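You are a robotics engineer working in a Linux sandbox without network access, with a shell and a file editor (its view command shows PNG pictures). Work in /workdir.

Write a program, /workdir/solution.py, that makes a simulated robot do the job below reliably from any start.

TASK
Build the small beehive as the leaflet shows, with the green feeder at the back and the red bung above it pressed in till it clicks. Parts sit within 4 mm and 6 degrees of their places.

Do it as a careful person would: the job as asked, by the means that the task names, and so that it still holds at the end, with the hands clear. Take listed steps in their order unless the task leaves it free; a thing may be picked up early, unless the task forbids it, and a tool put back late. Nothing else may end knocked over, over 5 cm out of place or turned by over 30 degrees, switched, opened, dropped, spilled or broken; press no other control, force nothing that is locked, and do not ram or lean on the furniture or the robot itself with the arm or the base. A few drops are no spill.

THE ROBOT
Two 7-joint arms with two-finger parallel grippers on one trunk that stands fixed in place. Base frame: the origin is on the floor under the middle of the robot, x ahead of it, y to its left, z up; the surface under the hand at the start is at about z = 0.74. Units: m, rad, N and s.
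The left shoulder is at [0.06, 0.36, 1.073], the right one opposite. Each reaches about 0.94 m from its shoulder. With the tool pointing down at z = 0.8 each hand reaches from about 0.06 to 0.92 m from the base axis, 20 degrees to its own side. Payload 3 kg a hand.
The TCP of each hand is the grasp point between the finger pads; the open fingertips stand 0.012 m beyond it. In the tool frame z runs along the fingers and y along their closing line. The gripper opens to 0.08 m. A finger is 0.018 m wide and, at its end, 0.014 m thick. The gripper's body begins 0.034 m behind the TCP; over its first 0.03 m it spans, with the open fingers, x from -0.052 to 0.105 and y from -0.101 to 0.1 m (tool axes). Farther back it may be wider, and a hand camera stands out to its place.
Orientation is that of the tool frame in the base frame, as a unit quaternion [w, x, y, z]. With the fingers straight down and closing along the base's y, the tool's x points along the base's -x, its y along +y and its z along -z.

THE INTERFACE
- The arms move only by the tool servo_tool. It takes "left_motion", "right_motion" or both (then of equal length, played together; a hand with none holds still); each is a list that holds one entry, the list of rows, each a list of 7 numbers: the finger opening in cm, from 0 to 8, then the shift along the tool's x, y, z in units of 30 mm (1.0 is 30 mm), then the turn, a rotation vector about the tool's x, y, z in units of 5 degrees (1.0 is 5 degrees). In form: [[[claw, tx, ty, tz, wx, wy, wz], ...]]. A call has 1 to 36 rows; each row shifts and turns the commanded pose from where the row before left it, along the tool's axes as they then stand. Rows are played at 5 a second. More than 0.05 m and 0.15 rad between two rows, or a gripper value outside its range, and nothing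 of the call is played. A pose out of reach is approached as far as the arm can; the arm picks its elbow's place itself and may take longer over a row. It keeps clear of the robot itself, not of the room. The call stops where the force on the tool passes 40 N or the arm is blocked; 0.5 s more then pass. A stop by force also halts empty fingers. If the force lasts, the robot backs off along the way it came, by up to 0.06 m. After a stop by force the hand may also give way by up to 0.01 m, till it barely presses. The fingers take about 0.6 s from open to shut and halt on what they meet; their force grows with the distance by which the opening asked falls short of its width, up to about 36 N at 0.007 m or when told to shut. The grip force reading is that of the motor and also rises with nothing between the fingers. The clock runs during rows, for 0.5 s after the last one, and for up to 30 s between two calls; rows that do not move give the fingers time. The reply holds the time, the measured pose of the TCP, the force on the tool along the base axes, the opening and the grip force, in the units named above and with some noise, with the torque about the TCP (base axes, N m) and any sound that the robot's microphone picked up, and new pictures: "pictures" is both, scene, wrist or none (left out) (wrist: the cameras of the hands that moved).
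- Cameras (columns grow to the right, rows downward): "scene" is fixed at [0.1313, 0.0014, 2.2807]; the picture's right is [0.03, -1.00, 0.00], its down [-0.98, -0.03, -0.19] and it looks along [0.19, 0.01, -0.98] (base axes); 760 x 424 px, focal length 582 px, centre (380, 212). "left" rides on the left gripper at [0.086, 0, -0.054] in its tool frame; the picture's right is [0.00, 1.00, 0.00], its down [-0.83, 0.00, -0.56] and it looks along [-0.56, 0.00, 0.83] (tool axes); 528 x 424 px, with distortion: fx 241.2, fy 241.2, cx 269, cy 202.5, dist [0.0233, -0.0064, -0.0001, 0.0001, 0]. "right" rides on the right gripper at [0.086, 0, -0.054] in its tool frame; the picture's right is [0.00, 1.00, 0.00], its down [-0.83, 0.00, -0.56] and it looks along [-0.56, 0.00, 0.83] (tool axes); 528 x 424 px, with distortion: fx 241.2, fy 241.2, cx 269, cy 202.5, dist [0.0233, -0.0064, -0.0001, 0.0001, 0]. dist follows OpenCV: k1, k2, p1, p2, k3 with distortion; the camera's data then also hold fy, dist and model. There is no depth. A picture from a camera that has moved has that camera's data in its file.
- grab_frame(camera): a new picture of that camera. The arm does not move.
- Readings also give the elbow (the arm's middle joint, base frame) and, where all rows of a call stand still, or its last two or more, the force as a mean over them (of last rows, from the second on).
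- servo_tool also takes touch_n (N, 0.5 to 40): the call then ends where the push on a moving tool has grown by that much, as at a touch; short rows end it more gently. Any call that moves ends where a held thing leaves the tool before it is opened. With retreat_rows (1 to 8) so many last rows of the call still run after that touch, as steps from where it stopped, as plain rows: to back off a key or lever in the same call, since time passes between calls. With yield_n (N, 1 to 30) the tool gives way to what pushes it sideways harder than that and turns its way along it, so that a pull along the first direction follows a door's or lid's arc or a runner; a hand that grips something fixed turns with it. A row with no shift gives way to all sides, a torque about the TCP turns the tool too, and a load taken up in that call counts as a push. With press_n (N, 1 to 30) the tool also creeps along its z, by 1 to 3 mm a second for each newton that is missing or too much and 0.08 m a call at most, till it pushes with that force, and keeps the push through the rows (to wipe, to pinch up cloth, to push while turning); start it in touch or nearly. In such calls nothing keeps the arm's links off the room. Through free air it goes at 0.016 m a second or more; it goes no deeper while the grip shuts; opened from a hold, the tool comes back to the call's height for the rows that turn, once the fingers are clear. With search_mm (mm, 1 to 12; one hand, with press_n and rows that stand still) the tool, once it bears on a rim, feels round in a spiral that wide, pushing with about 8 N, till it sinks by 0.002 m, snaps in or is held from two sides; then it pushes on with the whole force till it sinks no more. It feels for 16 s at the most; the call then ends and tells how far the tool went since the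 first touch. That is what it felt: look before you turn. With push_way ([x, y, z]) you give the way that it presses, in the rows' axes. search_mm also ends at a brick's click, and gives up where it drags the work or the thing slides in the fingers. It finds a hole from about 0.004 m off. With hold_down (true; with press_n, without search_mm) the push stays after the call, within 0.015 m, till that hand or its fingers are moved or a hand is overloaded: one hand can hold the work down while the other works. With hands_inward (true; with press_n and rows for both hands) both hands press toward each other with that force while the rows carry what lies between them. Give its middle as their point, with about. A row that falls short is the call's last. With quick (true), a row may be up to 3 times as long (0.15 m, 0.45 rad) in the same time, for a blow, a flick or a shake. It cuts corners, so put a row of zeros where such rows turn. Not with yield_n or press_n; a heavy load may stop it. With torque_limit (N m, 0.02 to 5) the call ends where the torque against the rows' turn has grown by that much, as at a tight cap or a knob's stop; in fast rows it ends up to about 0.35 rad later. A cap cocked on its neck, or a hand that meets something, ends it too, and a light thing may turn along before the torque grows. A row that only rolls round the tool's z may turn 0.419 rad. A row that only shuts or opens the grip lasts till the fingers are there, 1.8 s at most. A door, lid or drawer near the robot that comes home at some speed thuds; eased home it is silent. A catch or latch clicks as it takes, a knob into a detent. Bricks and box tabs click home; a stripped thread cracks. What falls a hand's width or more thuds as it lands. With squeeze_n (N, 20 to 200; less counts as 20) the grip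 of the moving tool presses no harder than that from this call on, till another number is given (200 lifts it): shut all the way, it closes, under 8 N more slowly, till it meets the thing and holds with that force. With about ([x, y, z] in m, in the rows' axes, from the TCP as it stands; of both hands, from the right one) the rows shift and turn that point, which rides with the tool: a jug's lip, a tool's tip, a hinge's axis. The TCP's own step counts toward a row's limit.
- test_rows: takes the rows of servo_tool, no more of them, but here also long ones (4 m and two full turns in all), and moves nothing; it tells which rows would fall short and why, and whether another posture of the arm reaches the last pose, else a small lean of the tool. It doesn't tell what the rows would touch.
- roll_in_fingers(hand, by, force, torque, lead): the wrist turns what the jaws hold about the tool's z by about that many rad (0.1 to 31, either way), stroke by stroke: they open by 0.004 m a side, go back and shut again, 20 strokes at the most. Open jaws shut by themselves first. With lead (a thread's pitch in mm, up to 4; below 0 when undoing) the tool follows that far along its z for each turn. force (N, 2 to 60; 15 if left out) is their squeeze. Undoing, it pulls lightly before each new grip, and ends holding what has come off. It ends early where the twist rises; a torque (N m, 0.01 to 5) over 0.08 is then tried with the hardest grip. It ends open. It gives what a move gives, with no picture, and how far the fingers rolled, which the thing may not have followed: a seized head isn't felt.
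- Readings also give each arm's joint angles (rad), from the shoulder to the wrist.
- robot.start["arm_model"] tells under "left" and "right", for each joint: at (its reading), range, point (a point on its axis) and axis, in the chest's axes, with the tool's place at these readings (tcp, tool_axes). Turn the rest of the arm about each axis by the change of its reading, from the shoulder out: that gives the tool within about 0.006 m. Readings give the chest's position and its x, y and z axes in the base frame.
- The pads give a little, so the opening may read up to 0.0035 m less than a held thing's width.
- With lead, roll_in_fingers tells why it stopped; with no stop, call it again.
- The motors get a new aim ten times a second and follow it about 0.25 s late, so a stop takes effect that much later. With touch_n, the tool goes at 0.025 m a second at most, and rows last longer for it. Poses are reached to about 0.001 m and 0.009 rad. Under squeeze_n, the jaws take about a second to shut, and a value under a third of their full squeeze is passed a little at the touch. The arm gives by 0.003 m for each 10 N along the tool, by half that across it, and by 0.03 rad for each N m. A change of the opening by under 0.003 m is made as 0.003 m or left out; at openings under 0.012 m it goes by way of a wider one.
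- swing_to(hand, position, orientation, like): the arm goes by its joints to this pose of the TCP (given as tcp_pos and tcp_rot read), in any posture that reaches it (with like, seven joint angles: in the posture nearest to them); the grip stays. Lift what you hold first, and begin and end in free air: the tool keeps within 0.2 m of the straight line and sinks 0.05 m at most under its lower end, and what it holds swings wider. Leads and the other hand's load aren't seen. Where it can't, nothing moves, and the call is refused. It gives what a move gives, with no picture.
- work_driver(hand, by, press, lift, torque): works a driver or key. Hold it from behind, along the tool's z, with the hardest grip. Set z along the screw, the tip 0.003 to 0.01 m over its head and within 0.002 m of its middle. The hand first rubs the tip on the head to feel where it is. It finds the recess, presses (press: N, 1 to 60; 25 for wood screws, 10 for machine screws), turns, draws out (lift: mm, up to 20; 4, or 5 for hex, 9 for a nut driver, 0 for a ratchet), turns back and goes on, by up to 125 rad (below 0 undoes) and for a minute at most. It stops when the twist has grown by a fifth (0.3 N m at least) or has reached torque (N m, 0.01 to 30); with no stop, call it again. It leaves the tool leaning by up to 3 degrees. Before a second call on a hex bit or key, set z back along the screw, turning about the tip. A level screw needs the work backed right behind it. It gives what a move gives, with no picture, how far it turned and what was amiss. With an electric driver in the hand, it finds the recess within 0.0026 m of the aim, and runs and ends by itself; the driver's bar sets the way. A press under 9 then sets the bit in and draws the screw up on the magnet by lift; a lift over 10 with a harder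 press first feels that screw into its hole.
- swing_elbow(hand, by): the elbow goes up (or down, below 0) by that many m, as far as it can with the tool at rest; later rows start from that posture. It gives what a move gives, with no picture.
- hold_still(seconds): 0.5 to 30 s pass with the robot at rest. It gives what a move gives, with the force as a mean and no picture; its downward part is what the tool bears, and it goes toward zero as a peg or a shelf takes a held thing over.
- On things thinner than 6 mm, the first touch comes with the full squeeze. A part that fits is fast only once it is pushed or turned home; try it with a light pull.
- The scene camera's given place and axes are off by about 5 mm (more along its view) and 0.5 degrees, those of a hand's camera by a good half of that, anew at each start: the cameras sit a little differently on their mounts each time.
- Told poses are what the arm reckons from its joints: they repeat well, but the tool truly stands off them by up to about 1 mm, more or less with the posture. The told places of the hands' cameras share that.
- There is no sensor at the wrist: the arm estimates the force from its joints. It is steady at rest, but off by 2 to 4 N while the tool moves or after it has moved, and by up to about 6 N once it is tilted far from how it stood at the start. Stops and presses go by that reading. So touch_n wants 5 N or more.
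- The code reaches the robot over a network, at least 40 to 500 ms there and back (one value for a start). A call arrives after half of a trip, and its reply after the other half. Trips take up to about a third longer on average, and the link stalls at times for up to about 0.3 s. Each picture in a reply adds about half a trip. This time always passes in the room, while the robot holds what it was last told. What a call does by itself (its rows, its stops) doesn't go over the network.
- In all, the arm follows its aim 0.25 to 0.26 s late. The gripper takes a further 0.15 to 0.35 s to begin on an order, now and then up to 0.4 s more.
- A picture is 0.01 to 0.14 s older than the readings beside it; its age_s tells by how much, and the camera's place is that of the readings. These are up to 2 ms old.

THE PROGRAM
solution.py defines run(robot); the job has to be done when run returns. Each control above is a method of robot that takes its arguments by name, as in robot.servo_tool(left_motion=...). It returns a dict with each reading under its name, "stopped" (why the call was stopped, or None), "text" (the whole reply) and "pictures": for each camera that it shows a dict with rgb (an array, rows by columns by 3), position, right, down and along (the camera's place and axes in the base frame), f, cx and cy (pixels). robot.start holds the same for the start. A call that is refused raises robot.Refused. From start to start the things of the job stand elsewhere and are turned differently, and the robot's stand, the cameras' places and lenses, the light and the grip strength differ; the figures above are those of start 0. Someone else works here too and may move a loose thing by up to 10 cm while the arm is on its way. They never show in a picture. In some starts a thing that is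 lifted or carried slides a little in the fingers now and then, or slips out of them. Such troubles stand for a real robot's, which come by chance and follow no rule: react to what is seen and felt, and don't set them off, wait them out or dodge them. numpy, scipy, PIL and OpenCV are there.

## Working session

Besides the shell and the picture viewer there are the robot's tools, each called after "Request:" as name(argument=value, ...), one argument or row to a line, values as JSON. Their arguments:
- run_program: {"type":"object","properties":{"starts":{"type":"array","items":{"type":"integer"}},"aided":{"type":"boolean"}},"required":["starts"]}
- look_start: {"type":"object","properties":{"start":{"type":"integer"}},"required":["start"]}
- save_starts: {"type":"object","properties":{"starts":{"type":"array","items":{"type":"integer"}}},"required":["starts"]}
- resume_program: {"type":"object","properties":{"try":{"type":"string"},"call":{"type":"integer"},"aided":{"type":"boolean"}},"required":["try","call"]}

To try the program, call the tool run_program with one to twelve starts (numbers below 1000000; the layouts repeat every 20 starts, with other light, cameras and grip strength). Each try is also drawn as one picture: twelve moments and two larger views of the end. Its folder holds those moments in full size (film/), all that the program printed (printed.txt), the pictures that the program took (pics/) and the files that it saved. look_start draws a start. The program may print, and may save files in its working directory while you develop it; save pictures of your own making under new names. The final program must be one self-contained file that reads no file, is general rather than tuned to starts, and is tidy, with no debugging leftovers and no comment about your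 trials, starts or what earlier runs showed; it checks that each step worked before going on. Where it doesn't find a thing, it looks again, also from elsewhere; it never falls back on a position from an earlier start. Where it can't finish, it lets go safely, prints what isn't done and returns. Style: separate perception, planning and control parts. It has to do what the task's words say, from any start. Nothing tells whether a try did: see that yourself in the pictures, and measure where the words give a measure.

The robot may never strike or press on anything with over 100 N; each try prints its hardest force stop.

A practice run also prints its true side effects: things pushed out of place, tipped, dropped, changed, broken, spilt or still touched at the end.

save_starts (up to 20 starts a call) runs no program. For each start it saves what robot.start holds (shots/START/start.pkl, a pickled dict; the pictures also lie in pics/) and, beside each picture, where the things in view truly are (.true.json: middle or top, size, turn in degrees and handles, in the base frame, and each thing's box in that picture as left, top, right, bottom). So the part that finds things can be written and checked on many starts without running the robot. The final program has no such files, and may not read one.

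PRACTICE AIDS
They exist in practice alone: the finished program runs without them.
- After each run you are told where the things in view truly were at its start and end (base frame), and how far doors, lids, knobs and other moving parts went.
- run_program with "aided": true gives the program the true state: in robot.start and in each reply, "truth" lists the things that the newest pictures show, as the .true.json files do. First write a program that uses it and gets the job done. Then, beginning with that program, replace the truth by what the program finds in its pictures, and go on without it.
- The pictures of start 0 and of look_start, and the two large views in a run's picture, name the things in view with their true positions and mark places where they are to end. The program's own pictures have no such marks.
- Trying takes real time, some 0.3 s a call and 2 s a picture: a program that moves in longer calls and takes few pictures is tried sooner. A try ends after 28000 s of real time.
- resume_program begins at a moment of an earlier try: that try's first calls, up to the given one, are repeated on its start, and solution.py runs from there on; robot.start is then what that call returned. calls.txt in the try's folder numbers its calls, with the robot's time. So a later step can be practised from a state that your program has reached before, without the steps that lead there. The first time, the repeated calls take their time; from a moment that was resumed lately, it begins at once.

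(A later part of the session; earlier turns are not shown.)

```bash
cd /workdir/dev/src; cat e_control.py; sed -n 1,250p f_job.py
```

```text
# ==========================================================================================
# Control
# ==========================================================================================

class Trouble(Exception):
    """A step did not work; the message says what was seen or felt."""


class OutOfReach(Trouble):
    """An arm stopped short of its goal without touching anything."""


class Arm:
    """One arm. It keeps track of the pose it was last told, since rows start from there."""

    ROWS_PER_CALL = 36

    def __init__(self, robot, side):
        self.robot, self.side = robot, side
        self.reading = robot.start
        self.reach = Reach(side, robot.start)
        self.camera = Camera()
        self.aim, self.opening = self.pose, 80.0
        self.clicked = False
        self.held, self.grip = None, None

    @property
    def pose(self):
        w, x, y, z = self.reading[self.side + "_tcp_rot"]
        pose = shift(*1000 * np.array(self.reading[self.side + "_tcp_pos"]))
        pose[:3, :3] = Rotation.from_quat([x, y, z, w]).as_matrix()
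        return pose

    @property
    def width(self):
        return 1000 * self.reading[self.side + "_gripper_width"]

    @property
    def force_down(self):
        return self.reading[self.side + "_contact_force"][2]

    @property
    def hand(self):
        return Thing("hand", hand_shape(round(self.width)), self.pose)

    @property
    def middle(self):
        """The middle of the hand's casing."""
        return apply(self.pose, np.array([0, 0, -70]))

    def hold(self, part, grip):
        """Notes that the hand holds the part, as it is now believed to lie, by such a grip."""
        self.held = part
        self.grip = Grip(grip.cost, inv(part.pose) @ self.pose, grip.width, grip.opening)

    def move(self, goal, stride=40.0, **options):
        """Goes to the goal in a straight line; returns why it was stopped, or None."""
        poses = [self.aim, *self.reach.line(self.aim, goal, stride)]
        stop = self._play(poses + [poses[-1]], **options)
        drift = offset(self.aim, self.pose)
        self.aim = self.aim @ motion(drift * (1.0 if norm(drift[:3]) > 1.8 else 0.4))
        return stop

    def feel(self, goal, force=9):
        """Goes slowly toward the goal; returns True if it touched something on the way."""
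        return bool(self.move(goal, stride=5, touch_n=force))

    def press_home(self, limit=34):
        """Presses down in small steps, on past a click to bed the part flat; True if it clicked."""
        self.clicked, rest, bedding = False, self.force_down, 0
        for _ in range(22):
            stop = self._play([self.aim, *[raised(self.aim, -2.0)] * 3])
            bedding += self.clicked
            if stop or bedding > 3 or self.force_down - rest > limit:
                break
        return self.clicked

    def set_fingers(self, opening):
        """Opens or closes the fingers and waits till they are at rest."""
        self.opening = opening
        self._play([self.aim] * 2)
        for _ in range(3):
            width = self.width
            self._play([self.aim] * 2)
            if abs(self.width - width) < 1:
                break

    @property
    def wound_up(self):
        """Whether the shoulder's two turning joints have drifted toward their limits."""
        joints = self.reading[self.side + "_joint angles"]
        return max(abs(joints[0]), abs(joints[2])) > 1.7

    def unwind(self):
        """Swings to the same pose with the elbow up; this needs free air all round."""
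        swing = np.radians(bearing(self.pose[:3, 3] - self.reach.shoulder))
        with suppress(self.robot.Refused):
            self.reading = self.robot.swing_to(
                hand=self.side, position=self.reading[self.side + "_tcp_pos"],
                orientation=self.reading[self.side + "_tcp_rot"],
                like=[swing, -0.4, 0, 2.5, 0, 1, swing])
            self.aim = self.pose

    def _play(self, poses, **options):
        units = np.repeat([30.0, 5.0], 3)
        for first in range(0, len(poses) - 1, self.ROWS_PER_CALL):
            batch = poses[first:first + self.ROWS_PER_CALL + 1]
            rows = [[self.opening / 10, *(offset(a, b) / units).tolist()]
                    for a, b in zip(batch, batch[1:])]
            try:
                self.reading = self.robot.servo_tool(
                    **{self.side + "_motion": [rows]}, pictures="none", **options)
            except self.robot.Refused as refusal:
                raise Trouble(f"a move of the {self.side} arm was refused ({refusal})") from None
            self.clicked |= bool(re.search("heard: .*(snap|click)", self.reading["text"]))
            fell_short = "out of reach" in self.reading["text"]
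            self.aim = self.pose if self.reading["stopped"] or fell_short else batch[-1]
            self._follow_held()
            if fell_short:
                raise OutOfReach(f"the {self.side} arm could not reach its goal")
            if self.reading["stopped"]:
                return self.reading["stopped"]
        return None

    def _follow_held(self):
        if part := self.held:
            part.pose = self.pose @ inv(self.grip.pose)
            if self.width < self.grip.width - 5:
                self.held = None
                raise Trouble(f"the {part.name} slipped out of the fingers")


# ==========================================================================================
# The job
# ==========================================================================================

class Builder:
    """Looks the table over and builds the hive, checking each part before the next."""

    # Targets (x, y toward the arm's own side), distance, heading and pitch of the first looks.
    SURVEY = (((480, 450), 400, 0, -25), ((560, 380), 400, 70, -25), ((780, 280), 420, 0, -5),
              ((500, 200), 380, -90, -15), ((560, 30), 380, -140, -15), ((420, 150), 340, -45, -30))
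    ATTEMPTS = 8

    def __init__(self, robot):
        self.robot, self.world = robot, World()
        self.arms = {side: Arm(robot, side) for side in ("left", "right")}
        self.planner = Planner({side: arm.reach for side, arm in self.arms.items()}, self.world)
        self.groups, self.parts = kit(self.world.table)
        self.floor, self.stand = self.groups[0][0], self.groups[2][0]
        self.stand_shift = np.zeros(3)

    def build(self):
        self.survey()
        if apply(inv(self.stand.pose), self.floor.middle)[1] > 0:
            # The stand is the same either way round; the comb nearest the hive is to go last.
            self.world.shove(self.stand, self.stand.pose @ turn(z=180))
        for part in self.parts:
            self.persist(part, self.install)
        self.persist(self.stand, self.put_back)

    def persist(self, part, step):
        """Tries the step till it works; after any trouble, frees the hands and looks afresh."""
        for attempt in range(self.ATTEMPTS):
            try:
                if attempt:
                    self.free_hands()
                    self.find(part)
                return step(part)
            except Trouble as trouble:
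                print(f"Trouble: {trouble}.")
        raise Trouble(f"gave up on the {part.name}")

    # ---- Getting about ----

    def other(self, arm):
        return next(other for other in self.arms.values() if other is not arm)

    def go(self, arm, goal):
        """Takes the hand to the goal, once the other arm is out of its way."""
        other = self.other(arm)
        if min(distance_to_segment(other.middle, arm.middle, goal[:3, 3]),
               distance_to_segment(goal[:3, 3], other.reach.shoulder, other.middle)) < 195:
            if not other.held:
                self.park(other)
        self.travel(arm, goal)

    def travel(self, arm, goal):
        """Takes the hand up, across above everything, and down to the goal."""
        carried = [each.held for each in self.arms.values()]
        tops = [thing.heights.max() for thing in self.world.things if thing not in carried]
        safe = max(tops, default=self.world.table + LEAFLET_HEIGHT) + 20

        def above(pose):
            lowest = lowest_point(pose, arm.opening) - 10
            if arm.held:
                corners = apply(pose @ inv(arm.grip.pose), arm.held.shape.corners)
                lowest = min(lowest, corners[:, 2].min())
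            return raised(pose, max(0.0, safe - lowest))

        stop = (above(arm.aim)[2, 3] > arm.aim[2, 3] + 5 and arm.move(above(arm.aim), stride=10)
                or arm.move(above(goal))
                or above(goal)[2, 3] > goal[2, 3] and arm.feel(goal))
        if stop:
            raise Trouble(f"the {arm.side} hand met something on its way")

    def park(self, arm):
        parking = tool_pose((350, 580 * arm.reach.sign, self.world.table + 340), 0)
        if norm(arm.pose[:3, 3] - parking[:3, 3]) > 20:
            self.travel(arm, parking)
        if arm.wound_up and not arm.held:
            arm.unwind()

    # ---- Looking ----

    def snap(self, arm):
        picture = self.robot.grab_frame(camera=arm.side)["pictures"][arm.side]
        return View(picture, arm.camera, [arm.hand, self.other(arm).hand])

    def view_from(self, arm, pose):
        """A picture from that pose, or from as near to it as the arm gets."""
        if norm(offset(arm.pose, pose)) > 25:
            with suppress(OutOfReach):
                self.travel(arm, pose)
        return self.snap(arm)

    def view_of(self, arm, target, distance, pitch, heading):
        """A picture of the target from a comfortable pose."""
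        other = self.other(arm)
        return self.view_from(arm, self.planner.viewpoint(
            arm.side, target, distance, pitch, heading, (other.reach.shoulder, other.middle)))

    def side_view(self, arm, thing, distance=400):
        """A picture of the thing, and what stands on it, from that arm's side."""
        target = np.r_[thing.middle[:2], self.world.table + 120]
        return self.view_of(arm, target, distance, 12, -70 * arm.reach.sign)

    def grip_views(self, arm, part):
        """Pictures of a gripped part; the ends of a large one are seen only by the other hand."""
        views = [self.snap(arm)]
        if part.handling.hides:
            views.append(self.side_view(self.other(arm), part, distance=500))
            self.park(self.other(arm))
        return views

    def look_over_table(self, arm, variant=0):
        """Pictures of the arm's half of the table; each variant takes them from other places."""
        sign, views = arm.reach.sign, []
        for each in (self.other(arm), arm):
            self.park(each)
        for (x, y), distance, heading, pitch in self.SURVEY:
            views.append(self.view_from(arm, viewpoint(
                (x, sign * y, self.world.table + 30), distance + 20 * variant,
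                sign * (heading - 25 * variant), pitch)))
        self.park(arm)
        return views

    def look_round(self, arm, place):
        """Pictures of a place from three sides."""
        target = np.r_[place[:2], self.world.table + 50]
        self.park(self.other(arm))
        arm.opening = 80
        outward = bearing(target - arm.reach.shoulder) - 45 * arm.reach.sign
        return [self.view_of(arm, target, 360, -5, outward + by) for by in (-110, 0, 110)]

    def survey(self):
        """Finds all things on the table, looking again from elsewhere if some are missing."""
        for variant in range(3):
            views = []
            for arm in self.arms.values():
                own = self.look_over_table(arm, variant)
                arm.camera.balance(own)
                views += own
            unseen = self.world.discover(self.groups, views)
            needed = [t.name for t in unseen if isinstance(t, Part) or t is self.floor]
            if not needed:
                self.world.things = [thing for thing in self.world.things if thing not in unseen]
                return
        raise Trouble("could not find: " + ", ".join(needed))

    def find(self, thing):
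        """Looks afresh for a thing and its neighbours: where it was last, then everywhere."""
        free = [arm for arm in self.arms.values() if not arm.held]
        nearest = min(free, key=lambda arm: norm(arm.reach.shoulder - thing.middle))
        views = self.look_round(nearest, thing.middle)
        if not self.recognise(thing, views, 230):
            views += [view for arm in free for view in self.look_over_table(arm)]
            if not self.recognise(thing, views, 2000):
                raise Trouble(f"the {thing.name} is nowhere to be seen")

    def recognise(self, thing, views, radius):
        """Corrects the places of the thing and of its neighbours; True if it is seen."""
        world = self.world
        carried = [arm.held for arm in self.arms.values()]
        for root in world.things:
            if (not root.carrier and root is not thing and root not in carried
                    and norm(root.middle - thing.middle) < 250):
                world.locate(root, views, None) or world.locate(root, views, 130)
        if thing is self.floor or thing is self.stand:
            return world.locate(thing, views, radius)
        seats = [thing.pose, thing.home, *(pose for pose, _ in thing.rests)]
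        seats = [seat for seat in seats if norm((seat - thing.pose)[:2, 3]) < 100]
        if not world.locate_fallen(thing, views, radius, seats):
            return False
        thing.carrier = next((carrier for pose, carrier in [(thing.home, self.floor), *thing.rests]
                              if norm((pose - thing.pose)[:3, 3]) < 30), None)
        return True

    def gauge_hive(self, arm, tool):
        """Measures the hive with the empty hand, from above that pose of the tool."""
        arm.opening = 80
        for _ in range(3):
            before = self.floor.pose
            self.go(arm, raised(tool, 90))
            if self.world.measure_hive(self.floor, [self.snap(arm)]) >= World.FOUND:
                return
            self.find(self.floor)
            tool = self.floor.pose @ inv(before) @ tool
        raise Trouble("the hive could not be measured")

    # ---- Taking and leaving a part ----

    def hover(self, part, grasp):
        """Takes a close look from above the grasp; True if the part lies as that was planned."""
        arm, planned = self.arms[grasp.side], part.pose
        arm.opening = 80
        if arm.wound_up:
            self.park(arm)
        self.go(arm, raised(part.pose @ grasp.grip.pose, 125))
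        if not self.world.locate(part, [self.snap(arm)], 130):
            part.failed_grips.append((arm.side, grasp.grip))
            raise Trouble(f"the {part.name} is not where it was")
        return norm(offset(planned, part.pose)) < 5

    def approach(self, part):
        """Brings a hand over the part; returns its arm and the grip to take."""
        for _ in range(5):
            grasp = self.choose_grasp(part)
            if self.hover(part, grasp):
                return self.arms[grasp.side], grasp.grip
        raise Trouble(f"the {part.name} was never twice in the same place")

    def seize(self, arm, part, grip, opening):
        """Closes the hovering hand on the part, and checks the grip by feel and by sight."""
        tool = part.pose @ grip.pose
        part.failed_grips.append((arm.side, grip))
        arm.set_fingers(opening)
        if arm.feel(tool @ shift(z=-22)) or arm.feel(tool):
            problem = "the hand met something on its way"
        else:
            arm.set_fingers(0)
            centred = inv(grip.pose)
            centred[[0, 2], 3] = (inv(arm.pose) @ part.pose)[[0, 2], 3]
            part.pose = arm.pose @ centred
            if abs(arm.width - grip.width) > 2.5:
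                problem = f"the fingers closed to {arm.width:.0f} mm"
            elif not self.world.confirms_grip(part, arm.pose, self.grip_views(arm, part)):
                problem = "it is not seen in the fingers as it should be"
            else:
                part.failed_grips.pop()
                return arm.hold(part, grip)
        part.pose = tool @ inv(grip.pose)
        arm.set_fingers(opening)
        arm.move(arm.aim @ shift(z=-40), stride=8)
        raise Trouble(f"could not take the {part.name}: {problem}")

    def let_go(self, arm):
        """Opens the hand and draws it back along the fingers."""
        arm.held = None
        arm.set_fingers(arm.grip.opening)
        arm.move(arm.aim @ shift(z=-40), stride=8)

    def choose_grasp(self, part):
        """Plans how to take the part, first moving things apart if there is no room."""
        for _ in range(5):
            if grasp := self.planner.grasp(part):
                return grasp
            slide = self.planner.room_for(part) or self.planner.way_out(part)
            if not slide:
                break
```

```bash
cd /workdir/dev/src; sed -n 250,460p f_job.py; cd ..; cat harness.py resume_part.py t_dbg.py t_out.py
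```

```text
                break
            if slide.grasp.grip.width:
                self.slide(*slide)
            else:
                self.drag(*slide)
        raise Trouble(f"there is no room to take the {part.name}")

    def take(self, part):
        """Lifts the part; returns the arm that holds it by a grip fit for seating it."""
        if part.handling.hides:
            grasp = self.choose_grasp(part)
            placing = self.planner.placing(grasp.side, part, grasp.grip)
            self.gauge_hive(self.arms[grasp.side], part.home @ placing.symmetry @ grasp.grip.pose)
        arm, grip = self.approach(part)
        rest = part.pose, part.carrier
        self.seize(arm, part, grip, grip.opening)
        if part.carrier is not self.floor:
            part.rests.append(rest)
        part.carrier = None
        if arm.feel(raised(arm.aim, 25), force=20):
            raise Trouble(f"the {part.name} caught on something")
        return arm if self.planner.placing(arm.side, part, grip) else self.hand_over(arm, part, grip)

    def hand_over(self, giver, part, grip):
        """Passes a part that lay on its side to the other hand, which takes it by its top."""
        taker, plan = self.other(giver), self.planner.handover(giver.side, part, grip)
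        if not plan:
            raise Trouble(f"the {part.name} cannot be passed from hand to hand")
        self.park(taker)
        self.travel(giver, plan.pose @ giver.grip.pose)
        taker.opening = 80
        taker.move(part.pose @ plan.grasp.grip.pose @ shift(z=-110))
        views = [self.snap(giver), self.snap(taker)]
        if self.world.measure_grip(part, giver.pose, views, turns=range(-30, 31, 3)) < 0.4:
            raise Trouble(f"the {part.name} is not seen in the fingers")
        giver.hold(part, giver.grip)
        self.seize(taker, part, plan.grasp.grip, plan.grasp.grip.width + Planner.HANDOVER_OPENING)
        self.let_go(giver)
        giver.move(giver.aim @ shift(z=-70))
        self.park(giver)
        return taker

    def free_hands(self):
        """Sets a held part down where it has lain before, or else straight down."""
        for arm in self.arms.values():
            if part := arm.held:
                goal = raised(arm.aim, self.world.table - part.heights.min())
                for tool in (pose @ arm.grip.pose for pose, _ in part.rests):
                    if lean_cost(tool) + arm.reach.column_strain(tool, 130) < np.inf:
                        goal = tool
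                        self.go(arm, raised(goal, part.handling.entry + 16))
                        break
                arm.feel(raised(goal, -1), force=7)
                self.let_go(arm)

    # ---- Making room ----

    def slide(self, part, grasp, step):
        """Grips the part and slides it over the table, unless it lies otherwise than planned."""
        if not self.hover(part, grasp):
            return
        arm, start = self.arms[grasp.side], part.pose
        self.seize(arm, part, grasp.grip, grasp.grip.opening)
        arm.held = None
        try:
            arm.feel(start @ motion(step) @ arm.grip.pose, force=20)
        finally:
            self.world.shove(part, arm.pose @ inv(arm.grip.pose))
            if part is self.stand:
                self.stand_shift += part.pose[:3, 3] - start[:3, 3]
            self.let_go(arm)

    def drag(self, part, grasp, step):
        """Draws the part along under the closed fingertips, and looks how far it followed."""
        arm, tool, way = self.arms[grasp.side], part.pose @ grasp.grip.pose, part.pose[:3, :3] @ step[:3]
        arm.opening = 0
        self.go(arm, raised(tool, 20))
        if arm.feel(raised(tool, -10), force=6) and arm.pose[2, 3] < tool[2, 3] + 4:
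            arm.move(raised(arm.aim, -3))
            arm.feel(shift(*way) @ arm.aim, force=20)
        arm.move(raised(arm.aim, 40), stride=8)
        self.find(part)

    def put_back(self, stand):
        """Undoes the slides of the frame stand, as far as there is room."""
        for _ in range(3):
            goals = [shift(*-share * self.stand_shift) @ stand.pose for share in (1, 0.85, 0.7, 0.5)]
            slide = next(self.planner.slides(stand, stand.handling.grips, goals), None)
            if norm(self.stand_shift) > 15 and slide:
                self.slide(*slide)
        if norm(self.stand_shift) > 40:
            raise Trouble("the frame stand is not back in its place")

    # ---- Seating a part ----

    def check_hive(self, arm, part, view):
        """Corrects the hive's place while the arm holds the part over it; False if it had moved."""
        if part.handling.hides:
            if not self.world.has_moved(self.floor, self.side_view(self.other(arm), self.floor)):
                return True
        elif self.world.measure_hive(self.floor, [view]) >= World.FOUND:
            return True
        self.find(self.floor)
        return False

    def line_up(self, arm, part, height, turns):
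        """Holds the part that far above its seat and measures both; returns how to seat it."""
        for _ in range(5):
            placing = self.planner.placing(arm.side, part, arm.grip)
            if not placing:
                raise Trouble(f"the {part.name} cannot be seated as it is held")
            goal = raised(part.home @ placing.symmetry, height)
            if norm(goal[:2, 3] - part.pose[:2, 3]) > 15:
                self.go(arm, goal @ arm.grip.pose)
            else:
                arm.feel(goal @ arm.grip.pose)
            view = self.snap(arm)
            if self.world.measure_grip(part, arm.pose, [view], turns=turns) < 0.4:
                raise Trouble(f"the {part.name} is not seen in the fingers")
            arm.hold(part, arm.grip)
            if not self.check_hive(arm, part, view):
                height = part.handling.entry + 16
            elif norm(offset(raised(part.home @ placing.symmetry, height), part.pose)) < 10:
                return self.planner.placing(arm.side, part, arm.grip) or placing
        raise Trouble(f"the {part.name} could not be lined up with its seat")

    def seat(self, arm, part):
        """Lowers the held part into its seat, again and a little aside if it hangs up.

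        One that keeps hanging up close above its seat is left there for the chamfers to guide.
        """
        handling, height, turns = part.handling, part.handling.entry + 16, ()
        for aside in ((0, 0), (0, 0), (1, 0), (-1, 0), (0, 1), (0, -1), None):
            placing = self.line_up(arm, part, height, turns)
            tool = part.home @ shift(*aside or ()) @ placing.symmetry @ arm.grip.pose
            if not arm.feel(raised(tool, handling.snug + 4), force=7):
                arm.feel(raised(tool, placing.short or -1.0), force=7)
            allowed = placing.short + (9 if handling is BUNG else 4.5) if aside else 21
            height = arm.pose[2, 3] - tool[2, 3]
            NOTE("  lowered", part.name, offset(tool, arm.pose), placing.short)
            turns = (4, -4, 8, -8) if part.shape.period else ()
            if height < allowed:
                self.world.measure_grip(part, arm.pose, [self.snap(arm)], turns=turns)
                if part.is_over_home(4, allowed + 1):
                    return
                arm.hold(part, arm.grip)
            height = max(height, handling.snug) + 14
            arm.feel(raised(arm.aim, height - arm.pose[2, 3] + tool[2, 3]), force=20)
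        raise Trouble(f"the {part.name} would not go into its seat")

    def inspect(self, arm, part, pose):
        """Looks from above and from the side how a part lies that should be at this pose."""
        arm.opening = 80
        self.go(arm, raised(arm.aim, 80))
        views = [self.snap(arm), self.side_view(self.other(arm), self.floor)]
        part.pose, part.carrier = pose, self.floor
        self.world.measure_hive(self.floor, views)
        if self.world.measure_landed(part, views, [part.pose]) < 0.4:
            raise Trouble(f"the {part.name} is not seen in its place")

    def press(self, part):
        """Presses the part home with the closed fingertips."""
        side, tool = self.planner.pressing(part)
        arm = self.arms[side]
        arm.opening = 0
        self.go(arm, raised(tool, 25))
        clicked = arm.feel(raised(tool, -3), force=6) and arm.press_home()
        arm.move(raised(tool, 40), stride=5)
        self.inspect(arm, part, part.home)
        if not clicked and not part.is_over_home(2, 2):
            raise Trouble(f"the {part.name} did not click")

    def install(self, part):
        """Brings the part from wherever it is into its place."""
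        pressed = part.handling is BUNG
        leeway = (5, 11) if pressed else (3, 4)
        if not part.is_over_home(*leeway):
            arm = self.take(part)
            self.seat(arm, part)
            self.let_go(arm)
            self.inspect(arm, part, raised(part.home, 5 if pressed else 0))
        if pressed and part.is_over_home(*leeway):
            self.press(part)
        if not part.is_over_home(3, 4):
            raise Trouble(f"the {part.name} does not sit in its place")
        part.seated, part.carrier = True, self.floor

    def withdraw(self):
        """Lets go of anything still held and takes both hands clear."""
        for _ in range(3):
            with suppress(Trouble):
                self.free_hands()
                for arm in self.arms.values():
                    self.park(arm)
                return


def run(robot):
    builder = Builder(robot)
    try:
        builder.build()
        print("The hive is built.")
    except Trouble as trouble:
        left = [part.name for part in builder.parts if not part.seated]
        print(f"Stopped: {trouble}. Not done: {', '.join(left) or 'putting the frame stand back'}.")
    finally:
        builder.withdraw()
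"""dev wrapper: logs calls, truth and perception results to log.txt; pickles perception inputs"""
import sys,pickle,glob,time,copy,traceback,os
for _f in sorted(glob.glob('/workdir/dev/src/*.py')): exec(compile(open(_f).read(),_f,'exec'))
np.set_printoptions(precision=1,suppress=True,linewidth=200)
LOG=None; N=[0,0.0]; TR={}; B=[None]
def NOTE(*a): print('%3d %4.0f'%tuple(N),*[round(x,2) if isinstance(x,float) else x for x in a],file=LOG,flush=True)
_print=print
def print(*a,**k):
    _print(*a,**k)
    if 'file' not in k: NOTE('PRINT',*a)
FAULT={}
exec(open('/workdir/dev/faults.py').read())
class Proxy:
    def __init__(s,r): s.r=r; s.start=r.start; s.Refused=r.Refused; s.hist=[]
    def __getattr__(s,n):
        def f(**k):
            r=(n=='servo_tool' and fault(s,k)) or getattr(s.r,n)(**k); N[0]+=1; N[1]=r.get('time',N[1])
            if n=='servo_tool' and (r['stopped'] and 'as much as was asked' not in r['stopped'] or 'heard' in r['text']):
                h='left' if 'left_motion' in k else 'right'
                NOTE('  stop',h,str(r['stopped']).split(';')[0][:150].replace('the force on the tool changed by as much as was asked','TOUCH'),r[h+'_tcp_pos'],r[h+'_contact_force'],re.findall('heard: .*',r['text']))
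            if 'out of reach' in r.get('text',''): NOTE('  short',re.findall('.*out of reach.*',r['text']))
            if n=='swing_to': NOTE('  swing',r[k['hand']+'_joint angles'],r['stopped'])
            s.hist.append((N[0],n,{a:b for a,b in r.items() if a not in('pictures','text')},[(a.side,a.held.name) for a in B[0].arms.values() if a.held] if B[0] else []))
            return r
        return f
def wrapm(cls,name,after):
    f=getattr(cls,name)
    def g(self,*a,**k):
        t=time.process_time(); r=f(self,*a,**k); after(self,r,time.process_time()-t,*a,**k); return r
    setattr(cls,name,g)
def dump(tag,w,views,**k):
    V=[dict(raw=np.clip(v.raw,0,255).round().astype(np.uint8),pose=v.pose,told=v.told,lens=v.lens,white=v.camera.white,hands=[(h.shape.solids[-1].corners[:,1].min()*2+5,h.pose) for h in v.hands]) for v in views]
    os.makedirs('d',exist_ok=True)
    pickle.dump(dict(views=V,things=[(t.name,t.pose,t.carrier and t.carrier.name) for t in w.things],**k),open('d/%03d_%s.pkl'%(N[0],tag),'wb'))
def a_loc(w,r,t,thing,views,radius,**k):
    if len(views)>6: return
    NOTE('locate',thing.name,r,w.support(w.group(thing),views),thing.middle,round(bearing(thing.pose[:2,0]),1),'%.1fs'%t); dump('loc',w,views,i=w.things.index(thing))
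wrapm(World,'locate',a_loc)
def wrapd(cls,name,tag,what):
    f=getattr(cls,name)
    def g(w,part,*a,**k):
        t=time.process_time(); before=[x.pose for x in w.things]; p0=part.pose; views=a[1] if tag=='held' else a[0]; r=f(w,part,*a,**k)
        NOTE(tag,part.name,r,*what(w,part,p0,*a),'%.1fs'%(time.process_time()-t)); dump(tag,w,views,i=w.things.index(part),before=before,tool=a[0] if tag=='held' else None,args=a[1:] if tag=='fallen' else None); return r
    setattr(cls,name,g)
wrapd(World,'measure_grip','held',lambda w,p,p0,tool,v:[offset(np.eye(4),inv(tool)@p.pose@inv(p0)@tool)])
wrapd(World,'measure_hive','hive',lambda w,p,p0,v:[offset(p0,p.pose),w.group(p)[-1].name,w.group(p)[-1].middle])
def _miss(p):
    return min((offset(p.home@s,p.pose) for s in p.shape.symmetries()),key=lambda o:abs(o[5]))
wrapd(World,'measure_landed','landed',lambda w,p,p0,*a:[_miss(p)])
wrapd(World,'locate_fallen','fallen',lambda w,p,p0,*a:[p.middle,round(slant(p.pose))])
wrapm(World,'discover',lambda w,r,t,g,v:NOTE('discover',[x.name for x in r],w.table,[offset(np.eye(4),a.camera.mount) for a in B[0].arms.values()],'%.0fs'%t,'usable',int(w.usable.sum())))
wrapm(Planner,'grasp',lambda p,r,t,part:NOTE('plan',part.name,r and (r.side,round(float(r.cost),1),r.grip.pose[:3,3],round(180-slant(r.grip.pose))),'%.1fs'%t))
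for _n in ('room_for','way_out'): wrapm(Planner,_n,lambda p,r,t,part,n=_n:NOTE(n,part.name,r and (r.part.name,r.grasp.side,r.grasp.grip.width,r.grasp.grip.pose[:3,3],round(180-slant(r.part.pose@r.grasp.grip.pose)),r.part.pose[:3,:3]@r.step[:3],r.step[3:]),'%.1fs'%t))
_init=Builder.__init__
def init(s,r): _init(s,r); B[0]=s
Builder.__init__=init
_run=run
def run(robot):
    global LOG
    LOG=open('log.txt','w'); p=Proxy(robot); t=time.time()
    try: _run(p)
    except BaseException: NOTE(traceback.format_exc()); raise
    finally: NOTE('END real %.0f'%(time.time()-t)); pickle.dump(p.hist,open('hist.pkl','wb'))
# ---- state snapshots and resuming from them
def snapshot(b,tag,part):
    w=b.world; os.makedirs('d',exist_ok=True); allt=[t for g in b.groups for t in g]; ix=lambda t:None if t is None else allt.index(t)
    pickle.dump(dict(part=ix(part),present=[ix(t) for t in w.things],table=w.table,outline=w.usable,shift=b.stand_shift,model=b.robot.start['arm_model'],
      things=[(t.pose,ix(t.carrier),getattr(t,'seated',0),[(p,ix(c)) for p,c in getattr(t,'rests',[])]) for t in allt],
      arms={s:(a.camera.mount,a.camera.white,a.aim,a.opening,a.reading) for s,a in b.arms.items()}),open('d/%03d_state_%s.pkl'%(N[0],tag),'wb'))
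def restore(b,path):
    d=pickle.load(open(path,'rb')); w=b.world; allt=[t for g in b.groups for t in g]; at=lambda i:None if i is None else allt[i]
    for t,(p,c,s,r) in zip(allt,d['things']): t.pose,t.carrier,t.seated,t.rests=p,at(c),s,[(p,at(c)) for p,c in r]
    w.things=[allt[i] for i in d['present']]; w.table,w.usable,b.stand_shift=d['table'],d['outline'],d['shift']
    for s,a in b.arms.items(): a.camera.mount,a.camera.white,a.aim,a.opening,a.reading=d['arms'][s]
    return at(d['part'])
def _snapwrap(name):
    f=getattr(Builder,name)
    def g(b,part,*a,**k):
        if not any(x.held for x in b.arms.values()): snapshot(b,name,part)
        return f(b,part,*a,**k)
    setattr(Builder,name,g)
for _n in ('install','find','press'): _snapwrap(_n)
if os.path.exists('/workdir/dev/resume.py'): exec(compile(open('/workdir/dev/resume.py').read(),'resume.py','exec'))
# resumes at a state snapshot; dev/plan holds "run call [parts to install]" lines, picked by the hand positions
def _run(robot):
    r=dict(robot.r.hold_still(seconds=0.5)); here=np.r_[r['left_tcp_pos'],r['right_tcp_pos']]; best=None
    for l in open('/workdir/dev/plan'):
        run,n,count=l.split(); f=sorted(glob.glob('/workdir/runs/%s/d/%03d_state_*.pkl'%(run,int(n))))[0]; d=pickle.load(open(f,'rb'))
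        e=norm(here-np.r_[d['arms']['left'][4]['left_tcp_pos'],d['arms']['right'][4]['right_tcp_pos']])
        if best is None or e<best[0]: best=e,f,d,int(count),int(n)
    e,f,d,count,N[0]=best; robot.start=dict(r,arm_model=d['model']); b=Builder(robot); part=restore(b,f); NOTE('RESUME',f,e)
    for a in b.arms.values(): a.reading=r
    try:
        i=b.parts.index(part)
        if 'find' in f: b.find(part)
        for p in b.parts[i:i+count]: b.persist(p,b.install)
        if count>1: b.persist(b.stand,b.put_back)
        print('done')
    except Trouble as t: print('Stopped',t)
    b.withdraw()
exec(open('/workdir/dev/t_out.py').read().split('ims=[]')[0])
import collections
def why(b,part,grips):
    w=b.world; c=collections.Counter(); own=cloud_of([part]); oth=b.planner._cloud_near(part.middle,[part]); best=-9
    for g in grips:
        tool=part.pose@g.pose
        k='lean' if lean_cost(tool)==np.inf else 'table' if lowest_point(tool,g.opening)<w.table+1 else 'own' if clearance(tool,g.opening,own)<.5 else 'others' if clearance(tool,g.opening,oth)<1 else 'ok'; c[k]+=1
    H=b.planner.holds(part,grips); print(part.name,dict(c),len(H),[(h.side,round(float(h.cost),1),round(180-slant(part.pose@h.grip.pose))) for h in H[:4]]); return H
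def st(a):
    b=Builder(Rb); return b,restore(b,glob.glob('/workdir/runs/020_start%s/d/%03d_state_*.pkl'%a)[0])
if __name__=='__main__':
    b,part=st((6,426)); why(b,part,fingertip_grips(part)); why(b,b.stand,b.stand.handling.grips); print([t.name for t in b.planner._movable_near(part)])
    b,part=st((14,404)); H=why(b,part,fingertip_grips(part)); print(apply(inv(b.floor.pose),part.middle))
    b,part=st((1,96)); H=why(b,part,part.handling.pinches); print(part.pose[:3,:3]);print([(b.planner.placing(h.side,part,h.grip),b.planner.handover(h.side,part,h.grip)) for h in H[:4]])
import sys; _a=sys.argv[1:]
exec(open('/workdir/dev/load.py').read()); import re
h=open('/workdir/dev/harness.py').read(); exec(h[h.index('def restore'):h.index('def _snapwrap')])
class Rb: start=pickle.load(open('/workdir/shots/0/start.pkl','rb'))
ims=[]
for a in _a:
    run,n=a.split(':'); b=Builder(Rb); part=restore(b,glob.glob('/workdir/runs/%s/d/%03d_state_*.pkl'%(run,int(n)))[0]); P=b.planner; w=b.world; out=[]; t0=time.time()
    im=cv2.cvtColor(cv2.resize(w.usable.astype(np.uint8)*90,None,fx=3,fy=3,interpolation=0),cv2.COLOR_GRAY2BGR); px=lambda p:((p[...,:2]-w.AREA[:2])*.6).astype(np.int32)
    def draw(t,c): cv2.polylines(im,[cv2.convexHull(px(apply(t.pose,t.shape.corners)))],True,c)
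    for t in w.things: draw(t,(0,0,255) if t is part else (255,160,0))
    for k in range(4):
        if g:=P.grasp(part): out.append('GRASP %s %.1f'%(g.side,g.cost)); break
        sl=P.room_for(part) or P.way_out(part)
        if not sl: out.append('NONE'); break
        tool=sl.part.pose@sl.grasp.grip.pose; out.append('%s w%d lean%d %s'%(sl.part.name,sl.grasp.grip.width,180-slant(tool),(sl.part.pose[:3,:3]@sl.step[:3])[:2].round()))
        cv2.line(im,*map(tuple,px(apply(tool,np.array([[0,-100,0],[0,100,0.]]))).tolist()),(255,255,255))
        w.shove(sl.part,sl.part.pose@motion(sl.step)); draw(sl.part,(0,255,0))
    print(a,part.name,'slant %d z %d'%(slant(part.pose),part.middle[2]),out,'%.0fs'%(time.time()-t0))
    im=np.ascontiguousarray(im[::-1][30:630,40:460]); cv2.putText(im,a[4:],(5,20),0,.6,(0,255,255),2); ims.append(im)
while len(ims)%5: ims.append(ims[0]*0)
cv2.imwrite('/workdir/v/a.png',np.vstack([np.hstack(ims[i:i+5]) for i in range(0,len(ims),5)]))
```

```bash
cd /workdir/dev/src; sed -n 1,350p c_perception.py
```

```text
# ==========================================================================================
# Perception
# ==========================================================================================

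# Red, green and blue of an upward face of each material, the table's being 1.
COLOURS = {"table": (1.00, 1.00, 1.00), "white": (0.95, 0.95, 0.95), "hole": (0.60, 0.53, 0.43),
           "blue": (0.57, 0.76, 0.98), "pine": (1.15, 1.01, 0.82), "brown": (0.75, 0.52, 0.36),
           "red": (1.12, 0.57, 0.43), "crimson": (1.00, 0.50, 0.52), "green": (0.32, 0.58, 0.40),
           "slate": (0.38, 0.47, 0.45), "yellow": (1.25, 1.08, 0.33), "wax": (1.00, 0.75, 0.25),
           "cork": (0.85, 0.62, 0.40), "trough": (0.06, 0.11, 0.075), "dark": (0.10, 0.10, 0.08),
           "robot": (np.nan,) * 3}
# Mixes of red, green and blue in which hue counts for more than brightness, as shadows come and go.
OPPONENT = np.array([[1, -1, 0], [0, -0.7, 0.7], [0.17, 0.17, 0.17]], np.float32)


def tint(colours):
    """Hue and its strength, whatever the brightness."""
    return colours[..., :2] / np.maximum(colours[..., 2:], 0.02)


class Camera:
    """What is learnt about a hand's camera: how it sits on its mount, how it sees the table."""

    def __init__(self):
        self.mount = np.eye(4)
        self.white = None

    def balance(self, views):
        """Takes the table's colour to be the commonest bright hue in pictures of the table."""
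        pixels = np.vstack([view.raw[:260:4, 100:430:4].reshape(-1, 3) for view in views])
        pixels = pixels[pixels[:, 1] > max(np.median(pixels[:, 1]), 1)]
        hues = pixels[:, ::2] / pixels[:, 1:2]
        counts, *bins = np.histogram2d(*hues.T, bins=40, range=[(0.9, 1.3), (0.7, 1.1)])
        commonest = np.unravel_index(cv2.GaussianBlur(counts, (0, 0), 1.5).argmax(), counts.shape)
        hue = [edges[index] + 0.005 for edges, index in zip(bins, commonest)]
        self.white = np.median(pixels[norm(hues - hue, axis=1) < 0.04], axis=0)

    def colours(self, materials, upward):
        """The colours to expect of faces whose normals have this upward part (NaN on the robot)."""
        plain = np.array([COLOURS[material] for material in materials]).reshape(-1, 3)
        shade = 0.55 + 0.45 * np.clip(upward, 0, 1)
        return np.minimum(plain * shade[:, None], 253 / self.white) @ OPPONENT.T


class View:
    """One picture, freed of distortion, with the camera's pose and the hands at that moment."""

    def __init__(self, picture, camera, hands):
        """The first of the hands is the one that carries the camera."""
        self.camera, self.hands = camera, hands
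        self.told = shift(*1000 * np.array(picture["position"]))
        axes = np.array([picture["right"], picture["down"], picture["along"]]).T
        self.told[:3, :3] = Rotation.from_matrix(axes).as_matrix()
        self.pose = self.told @ camera.mount
        self.lens = np.array([[picture["f"], 0, picture["cx"]],
                              [0, picture.get("fy", picture["f"]), picture["cy"]], [0, 0, 1]])
        self.size = picture["rgb"].shape[1::-1]
        maps = cv2.initUndistortRectifyMap(self.lens, np.array(picture.get("dist", [0.0] * 5)),
                                           None, self.lens, self.size, cv2.CV_32FC1)
        smooth = cv2.GaussianBlur(picture["rgb"].astype(np.float32), (0, 0), 0.7)
        self.raw = cv2.remap(smooth, *maps, cv2.INTER_CUBIC, borderMode=cv2.BORDER_REPLICATE)
        self._likeness = {}

    def project(self, points):
        """The pixels and depths of points."""
        seen = apply(inv(self.pose), points) @ self.lens.T
        return seen[:, :2] / np.maximum(seen[:, 2:], 1e-3), seen[:, 2]

    def cast(self, things, pixels):
        rays = np.c_[pixels, np.ones(len(pixels))] @ inv(self.lens).T @ self.pose[:3, :3].T
        return cast([*self.hands, *things], self.pose[:3, 3], rays)

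    @cached_property
    def opponent(self):
        return (self.raw / self.camera.white).astype(np.float32) @ OPPONENT.T

    @cached_property
    def unhidden(self):
        """1 where no hand is in the way."""
        columns, rows = np.meshgrid(*(np.arange(1.5, side, 4) for side in self.size))
        free = np.isinf(self.cast([], np.c_[columns.ravel(), rows.ravel()])[0])
        return cv2.resize(free.reshape(rows.shape).astype(np.float32), self.size)

    def likeness(self, material):
        """How much each pixel looks like an upward face of the material, from 0 to 1."""
        if material not in self._likeness:
            wanted = self.camera.colours([material], [1.0])[0]
            hue, strength = self.opponent[..., :2], norm(wanted[:2])
            misfit = (np.log(np.maximum(self.opponent[..., 2] / wanted[2], 0.01)) / 0.35) ** 2
            if material == "table":
                misfit += (norm(hue, axis=2) / 0.025) ** 2
            else:
                along, across = hue @ wanted[:2] / strength, hue @ (wanted[1], -wanted[0]) / strength
                misfit += ((np.log(np.maximum(along / strength, 0.01)) / 0.4) ** 2
                           + (across / (0.012 + 0.12 * strength)) ** 2)
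            self._likeness[material] = (np.exp(-misfit / 2) * self.unhidden).astype(np.float32)
        return self._likeness[material]


def top_templates(group, cell):
    """The group from above about its first thing's middle, as {(material, height): kernel}.

    A kernel is positive on the material and negative in a band round it.
    """
    middle, fine = group[0].middle, 3
    half = int(max(norm(t.middle - middle) + t.shape.radius for t in group) / cell) + 4
    side = 2 * half + 1
    steps = (np.arange(side * fine) - (side * fine - 1) / 2) * cell / fine
    xs, ys = np.meshgrid(steps, steps)
    height, material = from_above(group, xs.ravel() + middle[0], ys.ravel() + middle[1])
    height = np.maximum(height, 0).reshape(xs.shape).astype(np.float32)
    material = material.reshape(xs.shape)

    def grown(image, by):
        return cv2.dilate(image, cv2.getStructuringElement(
            cv2.MORPH_ELLIPSE, (2 * int(by * fine / cell) + 1,) * 2))

    in_the_open = height > grown(height, 16) - 40
    names = [name for name in set(material[in_the_open]) - {"table", "hole", "trough", "dark"}
             if np.sum(in_the_open & (material == name)) * (cell / fine) ** 2 > 200]
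    kernels = {}
    for name in names:
        inside = in_the_open & (material == name)
        spread = grown(height * inside, 9)
        band = (spread > 0) & (material != name)
        weights = (inside / inside.sum() - band / band.sum()) * fine ** 2 / len(names)
        levels = 6 * np.round(np.where(inside, height, spread) / 6)
        for level in np.unique(levels[inside]):
            kernels[name, level] = cv2.resize((weights * (levels == level)).astype(np.float32),
                                              (side, side), interpolation=cv2.INTER_AREA)
    return kernels


def layer(views, images, corner, cell, size):
    """A level map from the corner on: the mean of what the views' images hold for each place."""
    total, weight = 0.0, 0.3
    grid = shift(*corner) @ np.diag([cell, cell, 1.0, 1.0])
    for view, image in zip(views, images):
        to_picture = view.lens @ (inv(view.pose) @ grid)[:3, [0, 1, 3]]
        ahead = np.add.outer(np.arange(size[1]) * to_picture[2, 1],
                             np.arange(size[0]) * to_picture[2, 0]) + to_picture[2, 2] > 0
        value, unhidden = (
            ahead * cv2.warpPerspective(each, to_picture, size,
                                        flags=cv2.INTER_LINEAR | cv2.WARP_INVERSE_MAP)
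            for each in (image, view.unhidden))
        total, weight = total + value, weight + unhidden
    return (total / weight).astype(np.float32)


def search(group, views, area, count=3, cell=3.0):
    """The likeliest slides and turns of the group, with its middle in (x0, y0, x1, y1).

    Returns (score, motion) pairs, the best first.
    """
    kernels = top_templates(group, cell)
    side = len(next(iter(kernels.values())))
    corner = np.array(area[:2]) - side // 2 * cell
    size = tuple(int(extent / cell) + side for extent in np.subtract(area[2:], area[:2]))
    layers = {(material, level): layer(views, [view.likeness(material) for view in views],
                                       (*corner, level), cell, size) for material, level in kernels}
    period = group[0].shape.period if slant(group[0].pose) < 10 else 360
    angles = np.arange(0, max(period, 1), min(15, np.degrees(5 / (side * cell / 2))))
    best, best_angle = -np.inf, 0.0
    for angle in angles:
        turning = cv2.getRotationMatrix2D((side // 2, side // 2), -angle, 1.0)
        score = sum(cv2.matchTemplate(layers[key], cv2.warpAffine(kernel, turning, (side, side)),
                                      cv2.TM_CCORR) for key, kernel in kernels.items())
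        best_angle = np.where(score > best, angle, best_angle)
        best = np.maximum(score, best)
    found = []
    for _ in range(count):
        row, column = np.unravel_index(best.argmax(), best.shape)
        place = shift(area[0] + column * cell, area[1] + row * cell)
        found.append((best[row, column],
                      place @ turn(z=best_angle[row, column]) @ shift(*-group[0].middle[:2])))
        cv2.circle(best, (int(column), int(row)), int(20 / cell), -1.0, -1)
    return found


class Unexplained:
    """Where views show a shape's colours though the scene has no such colours there."""

    STEP = 2

    def __init__(self, shape, views, scene):
        self.shape, self.views = shape, views
        self.points, self.normals, materials = (each[:300] for each in shape.skin)
        self.materials, self.kinds = np.unique(materials, return_inverse=True)
        self.depths, self.gains = zip(*(self._weigh(view, scene) for view in views))

    def _weigh(self, view, scene):
        """The scene's depth, and how much better each material explains a pixel than the scene."""
        seen = tint(view.opponent[::self.STEP, ::self.STEP])
        pixels = self.STEP * np.indices(seen.shape[:2])[::-1].reshape(2, -1).T
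        depth, expected, _ = (each.reshape(seen.shape[:2]) for each in view.cast(scene, pixels))
        misfits = {}
        for material in {*expected.ravel(), *self.materials}:
            wanted = tint(view.camera.colours([material], [0.7]))[0]
            misfits[material] = np.minimum(norm(seen - wanted, axis=2) / (0.1 + norm(wanted) / 4), 2)
        as_it_is = sum(np.where(expected == name, misfit, 0) for name, misfit in misfits.items())
        gains = np.nan_to_num([as_it_is - misfits[material] for material in self.materials])
        gains[:, [0, -1]] = gains[:, :, [0, -1]] = 0
        return depth, gains.astype(np.float32)

    def spots(self, area, table, count=2, cell=6.0):
        """Places above the area (x0, y0, x1, y1) where all views agree on the boldest colour."""
        boldness = norm(tint(self.views[0].camera.colours(self.materials, [0.7])), axis=1)
        boldest = np.argmax(boldness * np.bincount(self.kinds))
        images = [cv2.resize(np.maximum(gains[boldest], -0.5), view.size)
                  for view, gains in zip(self.views, self.gains)]
        size = tuple(int(extent / cell) + 1 for extent in np.subtract(area[2:], area[:2]))
        heights = table + np.arange(cell, 210, cell)
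        votes = np.array([layer(self.views, images, (*area[:2], z), cell, size) for z in heights])
        votes = gaussian_filter(np.maximum(votes, 0) ** 3, self.shape.radius / cell / 3)
        places = np.array([*area[:2], heights[0]]) + cell * np.indices(votes.shape)[::-1].T
        votes = votes.T
        for _ in range(count):
            spot = places[np.unravel_index(votes.argmax(), votes.shape)]
            votes[norm(places - spot, axis=3) < self.shape.radius] = 0
            yield spot

    def explained(self, turns, middles):
        """How much the shape would explain at each of these turns and places of its middle."""
        total, points = 0.0, self.points - self.shape.middle
        for view, depths, gains in zip(self.views, self.depths, self.gains):
            to_eye = np.einsum("pij,pi->pj", turns, view.pose[:3, 3] - middles)
            to_picture = view.lens @ view.pose[:3, :3].T @ turns
            seen = (points - to_eye[:, None]) @ to_picture.transpose(0, 2, 1)
            depth = np.maximum(seen[..., 2], 20)
            column, row = (np.clip(seen[..., axis] / depth / self.STEP + 0.5, 0, side - 1).astype(int)
                           for axis, side in enumerate(depths.shape[::-1]))
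            facing = np.maximum(to_eye @ self.normals.T - np.sum(points * self.normals, axis=1), 0)
            total += np.sum(gains[self.kinds, row, column] * facing / depth
                            * (depth < depths[row, column] + 4), axis=1)
        return total

    def poses(self, spot, table, count=10):
        """Poses near the spot, turned any way, in which the shape explains most; the best first."""
        chance, radius = np.random.default_rng(0), self.shape.radius
        corners = self.shape.corners - self.shape.middle

        def best_of(turns, middles, rivals):
            middles[:, 2] = np.maximum(middles[:, 2], table - (turns[:, 2] @ corners.T).min(axis=1))
            scores = self.explained(turns, middles).reshape(-1, rivals)
            best = scores.argmax(axis=1) + rivals * np.arange(len(scores))
            return turns[best], middles[best], scores.max(axis=1)

        turns = Rotation.from_quat(chance.normal(size=(300 * count, 4))).as_matrix()
        turns, middles, _ = best_of(turns, spot + chance.normal(0, radius / 5, (len(turns), 3)), 300)
        for spread in np.geomspace(0.3, 0.02, 40):
            steps = chance.normal(0, spread, (count, 40, 6))
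            steps[:, 0] = 0
            steps = steps.reshape(-1, 6)
            turns, middles, scores = best_of(
                Rotation.from_rotvec(steps[:, 3:]).as_matrix() @ np.repeat(turns, 40, axis=0),
                np.repeat(middles, 40, axis=0) + steps[:, :3] * radius / 2, 40)
        poses = np.array([shift(*middle) for middle in middles])
        poses[:, :3, :3] = turns
        return [pose @ shift(*-self.shape.middle) for pose in poses[np.argsort(-scores)]]


# Points on a thing's edges (in its own frame) that a view should show. For each: the axis that
# the edge runs along, the direction across it in the picture, the steps in colour and in tint that
# way, whether it is near the camera, and how much wider to search for that.
Outline = namedtuple("Outline", "view thing points axis across step tint_step near zoom")


def outline(view, thing, scene):
    points, ways = thing.shape.edge_points
    pixels, depth = view.project(apply(thing.pose, points))
    along = view.project(apply(thing.pose, points + ways))[0] - pixels
    length = norm(along, axis=1)
    thinned = np.arange(len(points)) * 0.618 % 1 < length / 2
    keep = np.flatnonzero((depth > 20) & thinned & (length * depth > 0.25 * view.lens[0, 0])
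                          & np.all((pixels > 9) & (pixels < np.subtract(view.size, 10)), axis=1))
    keep = keep[view.cast(scene, pixels[keep])[0] > depth[keep] - 0.7]
    across = along[keep, ::-1] * (-1, 1) / length[keep, None]
    beside = pixels[keep] + across * np.array([-1.6, -0.05, 0.05, 1.6])[:, None, None]
    far, material, upward = view.cast(scene, beside.reshape(-1, 2))
    colours = view.camera.colours(material, upward).reshape(4, -1, 3)
    far, material, upward = (each.reshape(4, -1) for each in (np.minimum(far, 1e4), material, upward))
    step, wide_step = colours[2] - colours[1], colours[3] - colours[0]
    contrast = norm(step, axis=1)
    relief = (abs(far[2] - far[1]) > 2) | (abs(upward[2] - upward[1]) > 0.2)
    near = depth[keep] < 170
    use = np.where(near, (relief | (contrast > 0.09)) & np.isfinite(contrast)
                   & (material[0] == material[1]) & (material[2] == material[3]),
                   (contrast > 0.09) & (norm(wide_step - step, axis=1) < 0.4 * contrast))
    return Outline(view, thing, *(each[use] for each in (
        points[keep], np.abs(ways[keep]).argmax(axis=1), across, step,
        tint(colours[2]) - tint(colours[1]), near, np.clip(150 / depth[keep], 1, 3))))


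def pad_outline(view):
    """The plain edges of the rubber pads on the camera's own hand, opened wide."""
    ends = np.array([[(8.8, 43, 9.1), (8.8, 47.8, 9.1)], [(-8.8, 43.5, -5.9), (-8.8, 47, -5.9)],
                     [(8.8, 49.3, 7), (8.8, 49.3, -4)]])
    ends = np.vstack([ends, ends * (1, -1, 1)])
    points = np.linspace(ends[:, 0], ends[:, 1], 6, axis=1).reshape(-1, 3)
    hand, count = view.hands[0], len(points)
    first, last = (view.project(apply(hand.pose, ends[:, end]))[0] for end in (0, 1))
    across = (last - first)[:, ::-1] * (-1, 1) / norm(last - first, axis=1, keepdims=True)
    return Outline(view, hand, points, np.zeros(count, int), np.repeat(across, 6, axis=0),
                   np.zeros((count, 3)), np.zeros((count, 2)), np.ones(count, bool), np.ones(count))


def find_edges(line, reach):
    """For each point of the outline, the pixel of the matching edge within reach (or NaN).

    From afar an edge must show the expected step in colour. Close up, the hand's shadow
    decides which side is the brighter, so there only the tint must not step the wrong way.
    """
    pixels, _ = line.view.project(apply(line.thing.pose, line.points))
    offsets = np.arange(-reach - 1, reach + 1.1, 0.5)
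    across = line.across * line.zoom[:, None]
    profile = 0.0
    for aside in (-1.2, 0, 1.2):
        at = (pixels + aside * across[:, ::-1] * (1, -1))[:, None]
        at = (at + across[:, None] * offsets[:, None]).astype(np.float32)
        profile = profile + cv2.remap(line.view.opponent, at, None, cv2.INTER_CUBIC,
                                      borderMode=cv2.BORDER_REPLICATE) / 3
    slope, near = profile[:, 2:] - profile[:, :-2], line.near[:, None]
    size = np.where(near, 0.15, norm(line.step, axis=1, keepdims=True))
    rise = np.where(near, norm(slope, axis=2), np.einsum("ijk,ik->ij", slope, line.step) / size)
    before, here, after = rise[:, :-2], rise[:, 1:-1], rise[:, 2:]
    tinted = np.einsum("ijk,ik->ij", tint(profile[:, 4:]) - tint(profile[:, :-4]), line.tint_step)
    agreement = np.where(near, tinted >= 0.1 * np.sum(line.tint_step ** 2, axis=1)[:, None] - 1e-3,
                         here / (norm(slope[:, 1:-1], axis=2) + 1e-9))
    peak = (here >= before) & (here > after) & (here > 0.006 + 0.045 * size) & (agreement > 0.5)
    offsets = offsets[2:-2]
    merit = (peak * np.sqrt(np.clip(here / size, 0, 0.3)) * agreement ** 2
             * np.exp(-(offsets / reach) ** 2))
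    chosen = np.arange(len(pixels)), merit.argmax(axis=1)
    bend = np.minimum(before[chosen] - 2 * here[chosen] + after[chosen], -1e-9)
    distance = offsets[chosen[1]] + 0.25 * (before[chosen] - after[chosen]) / bend
    return pixels + across * np.where(merit[chosen] > 0, distance, np.nan)[:, None]


class Freedom:
    """Things or views that may move together, about their frames, by about so much."""

    def __init__(self, movers, frames, leeway):
        self.frames = dict(zip(movers, frames))
        self.leeway = np.array(leeway, float)
        self.used = np.zeros(6)

    def move(self, step):
        self.used += step
```

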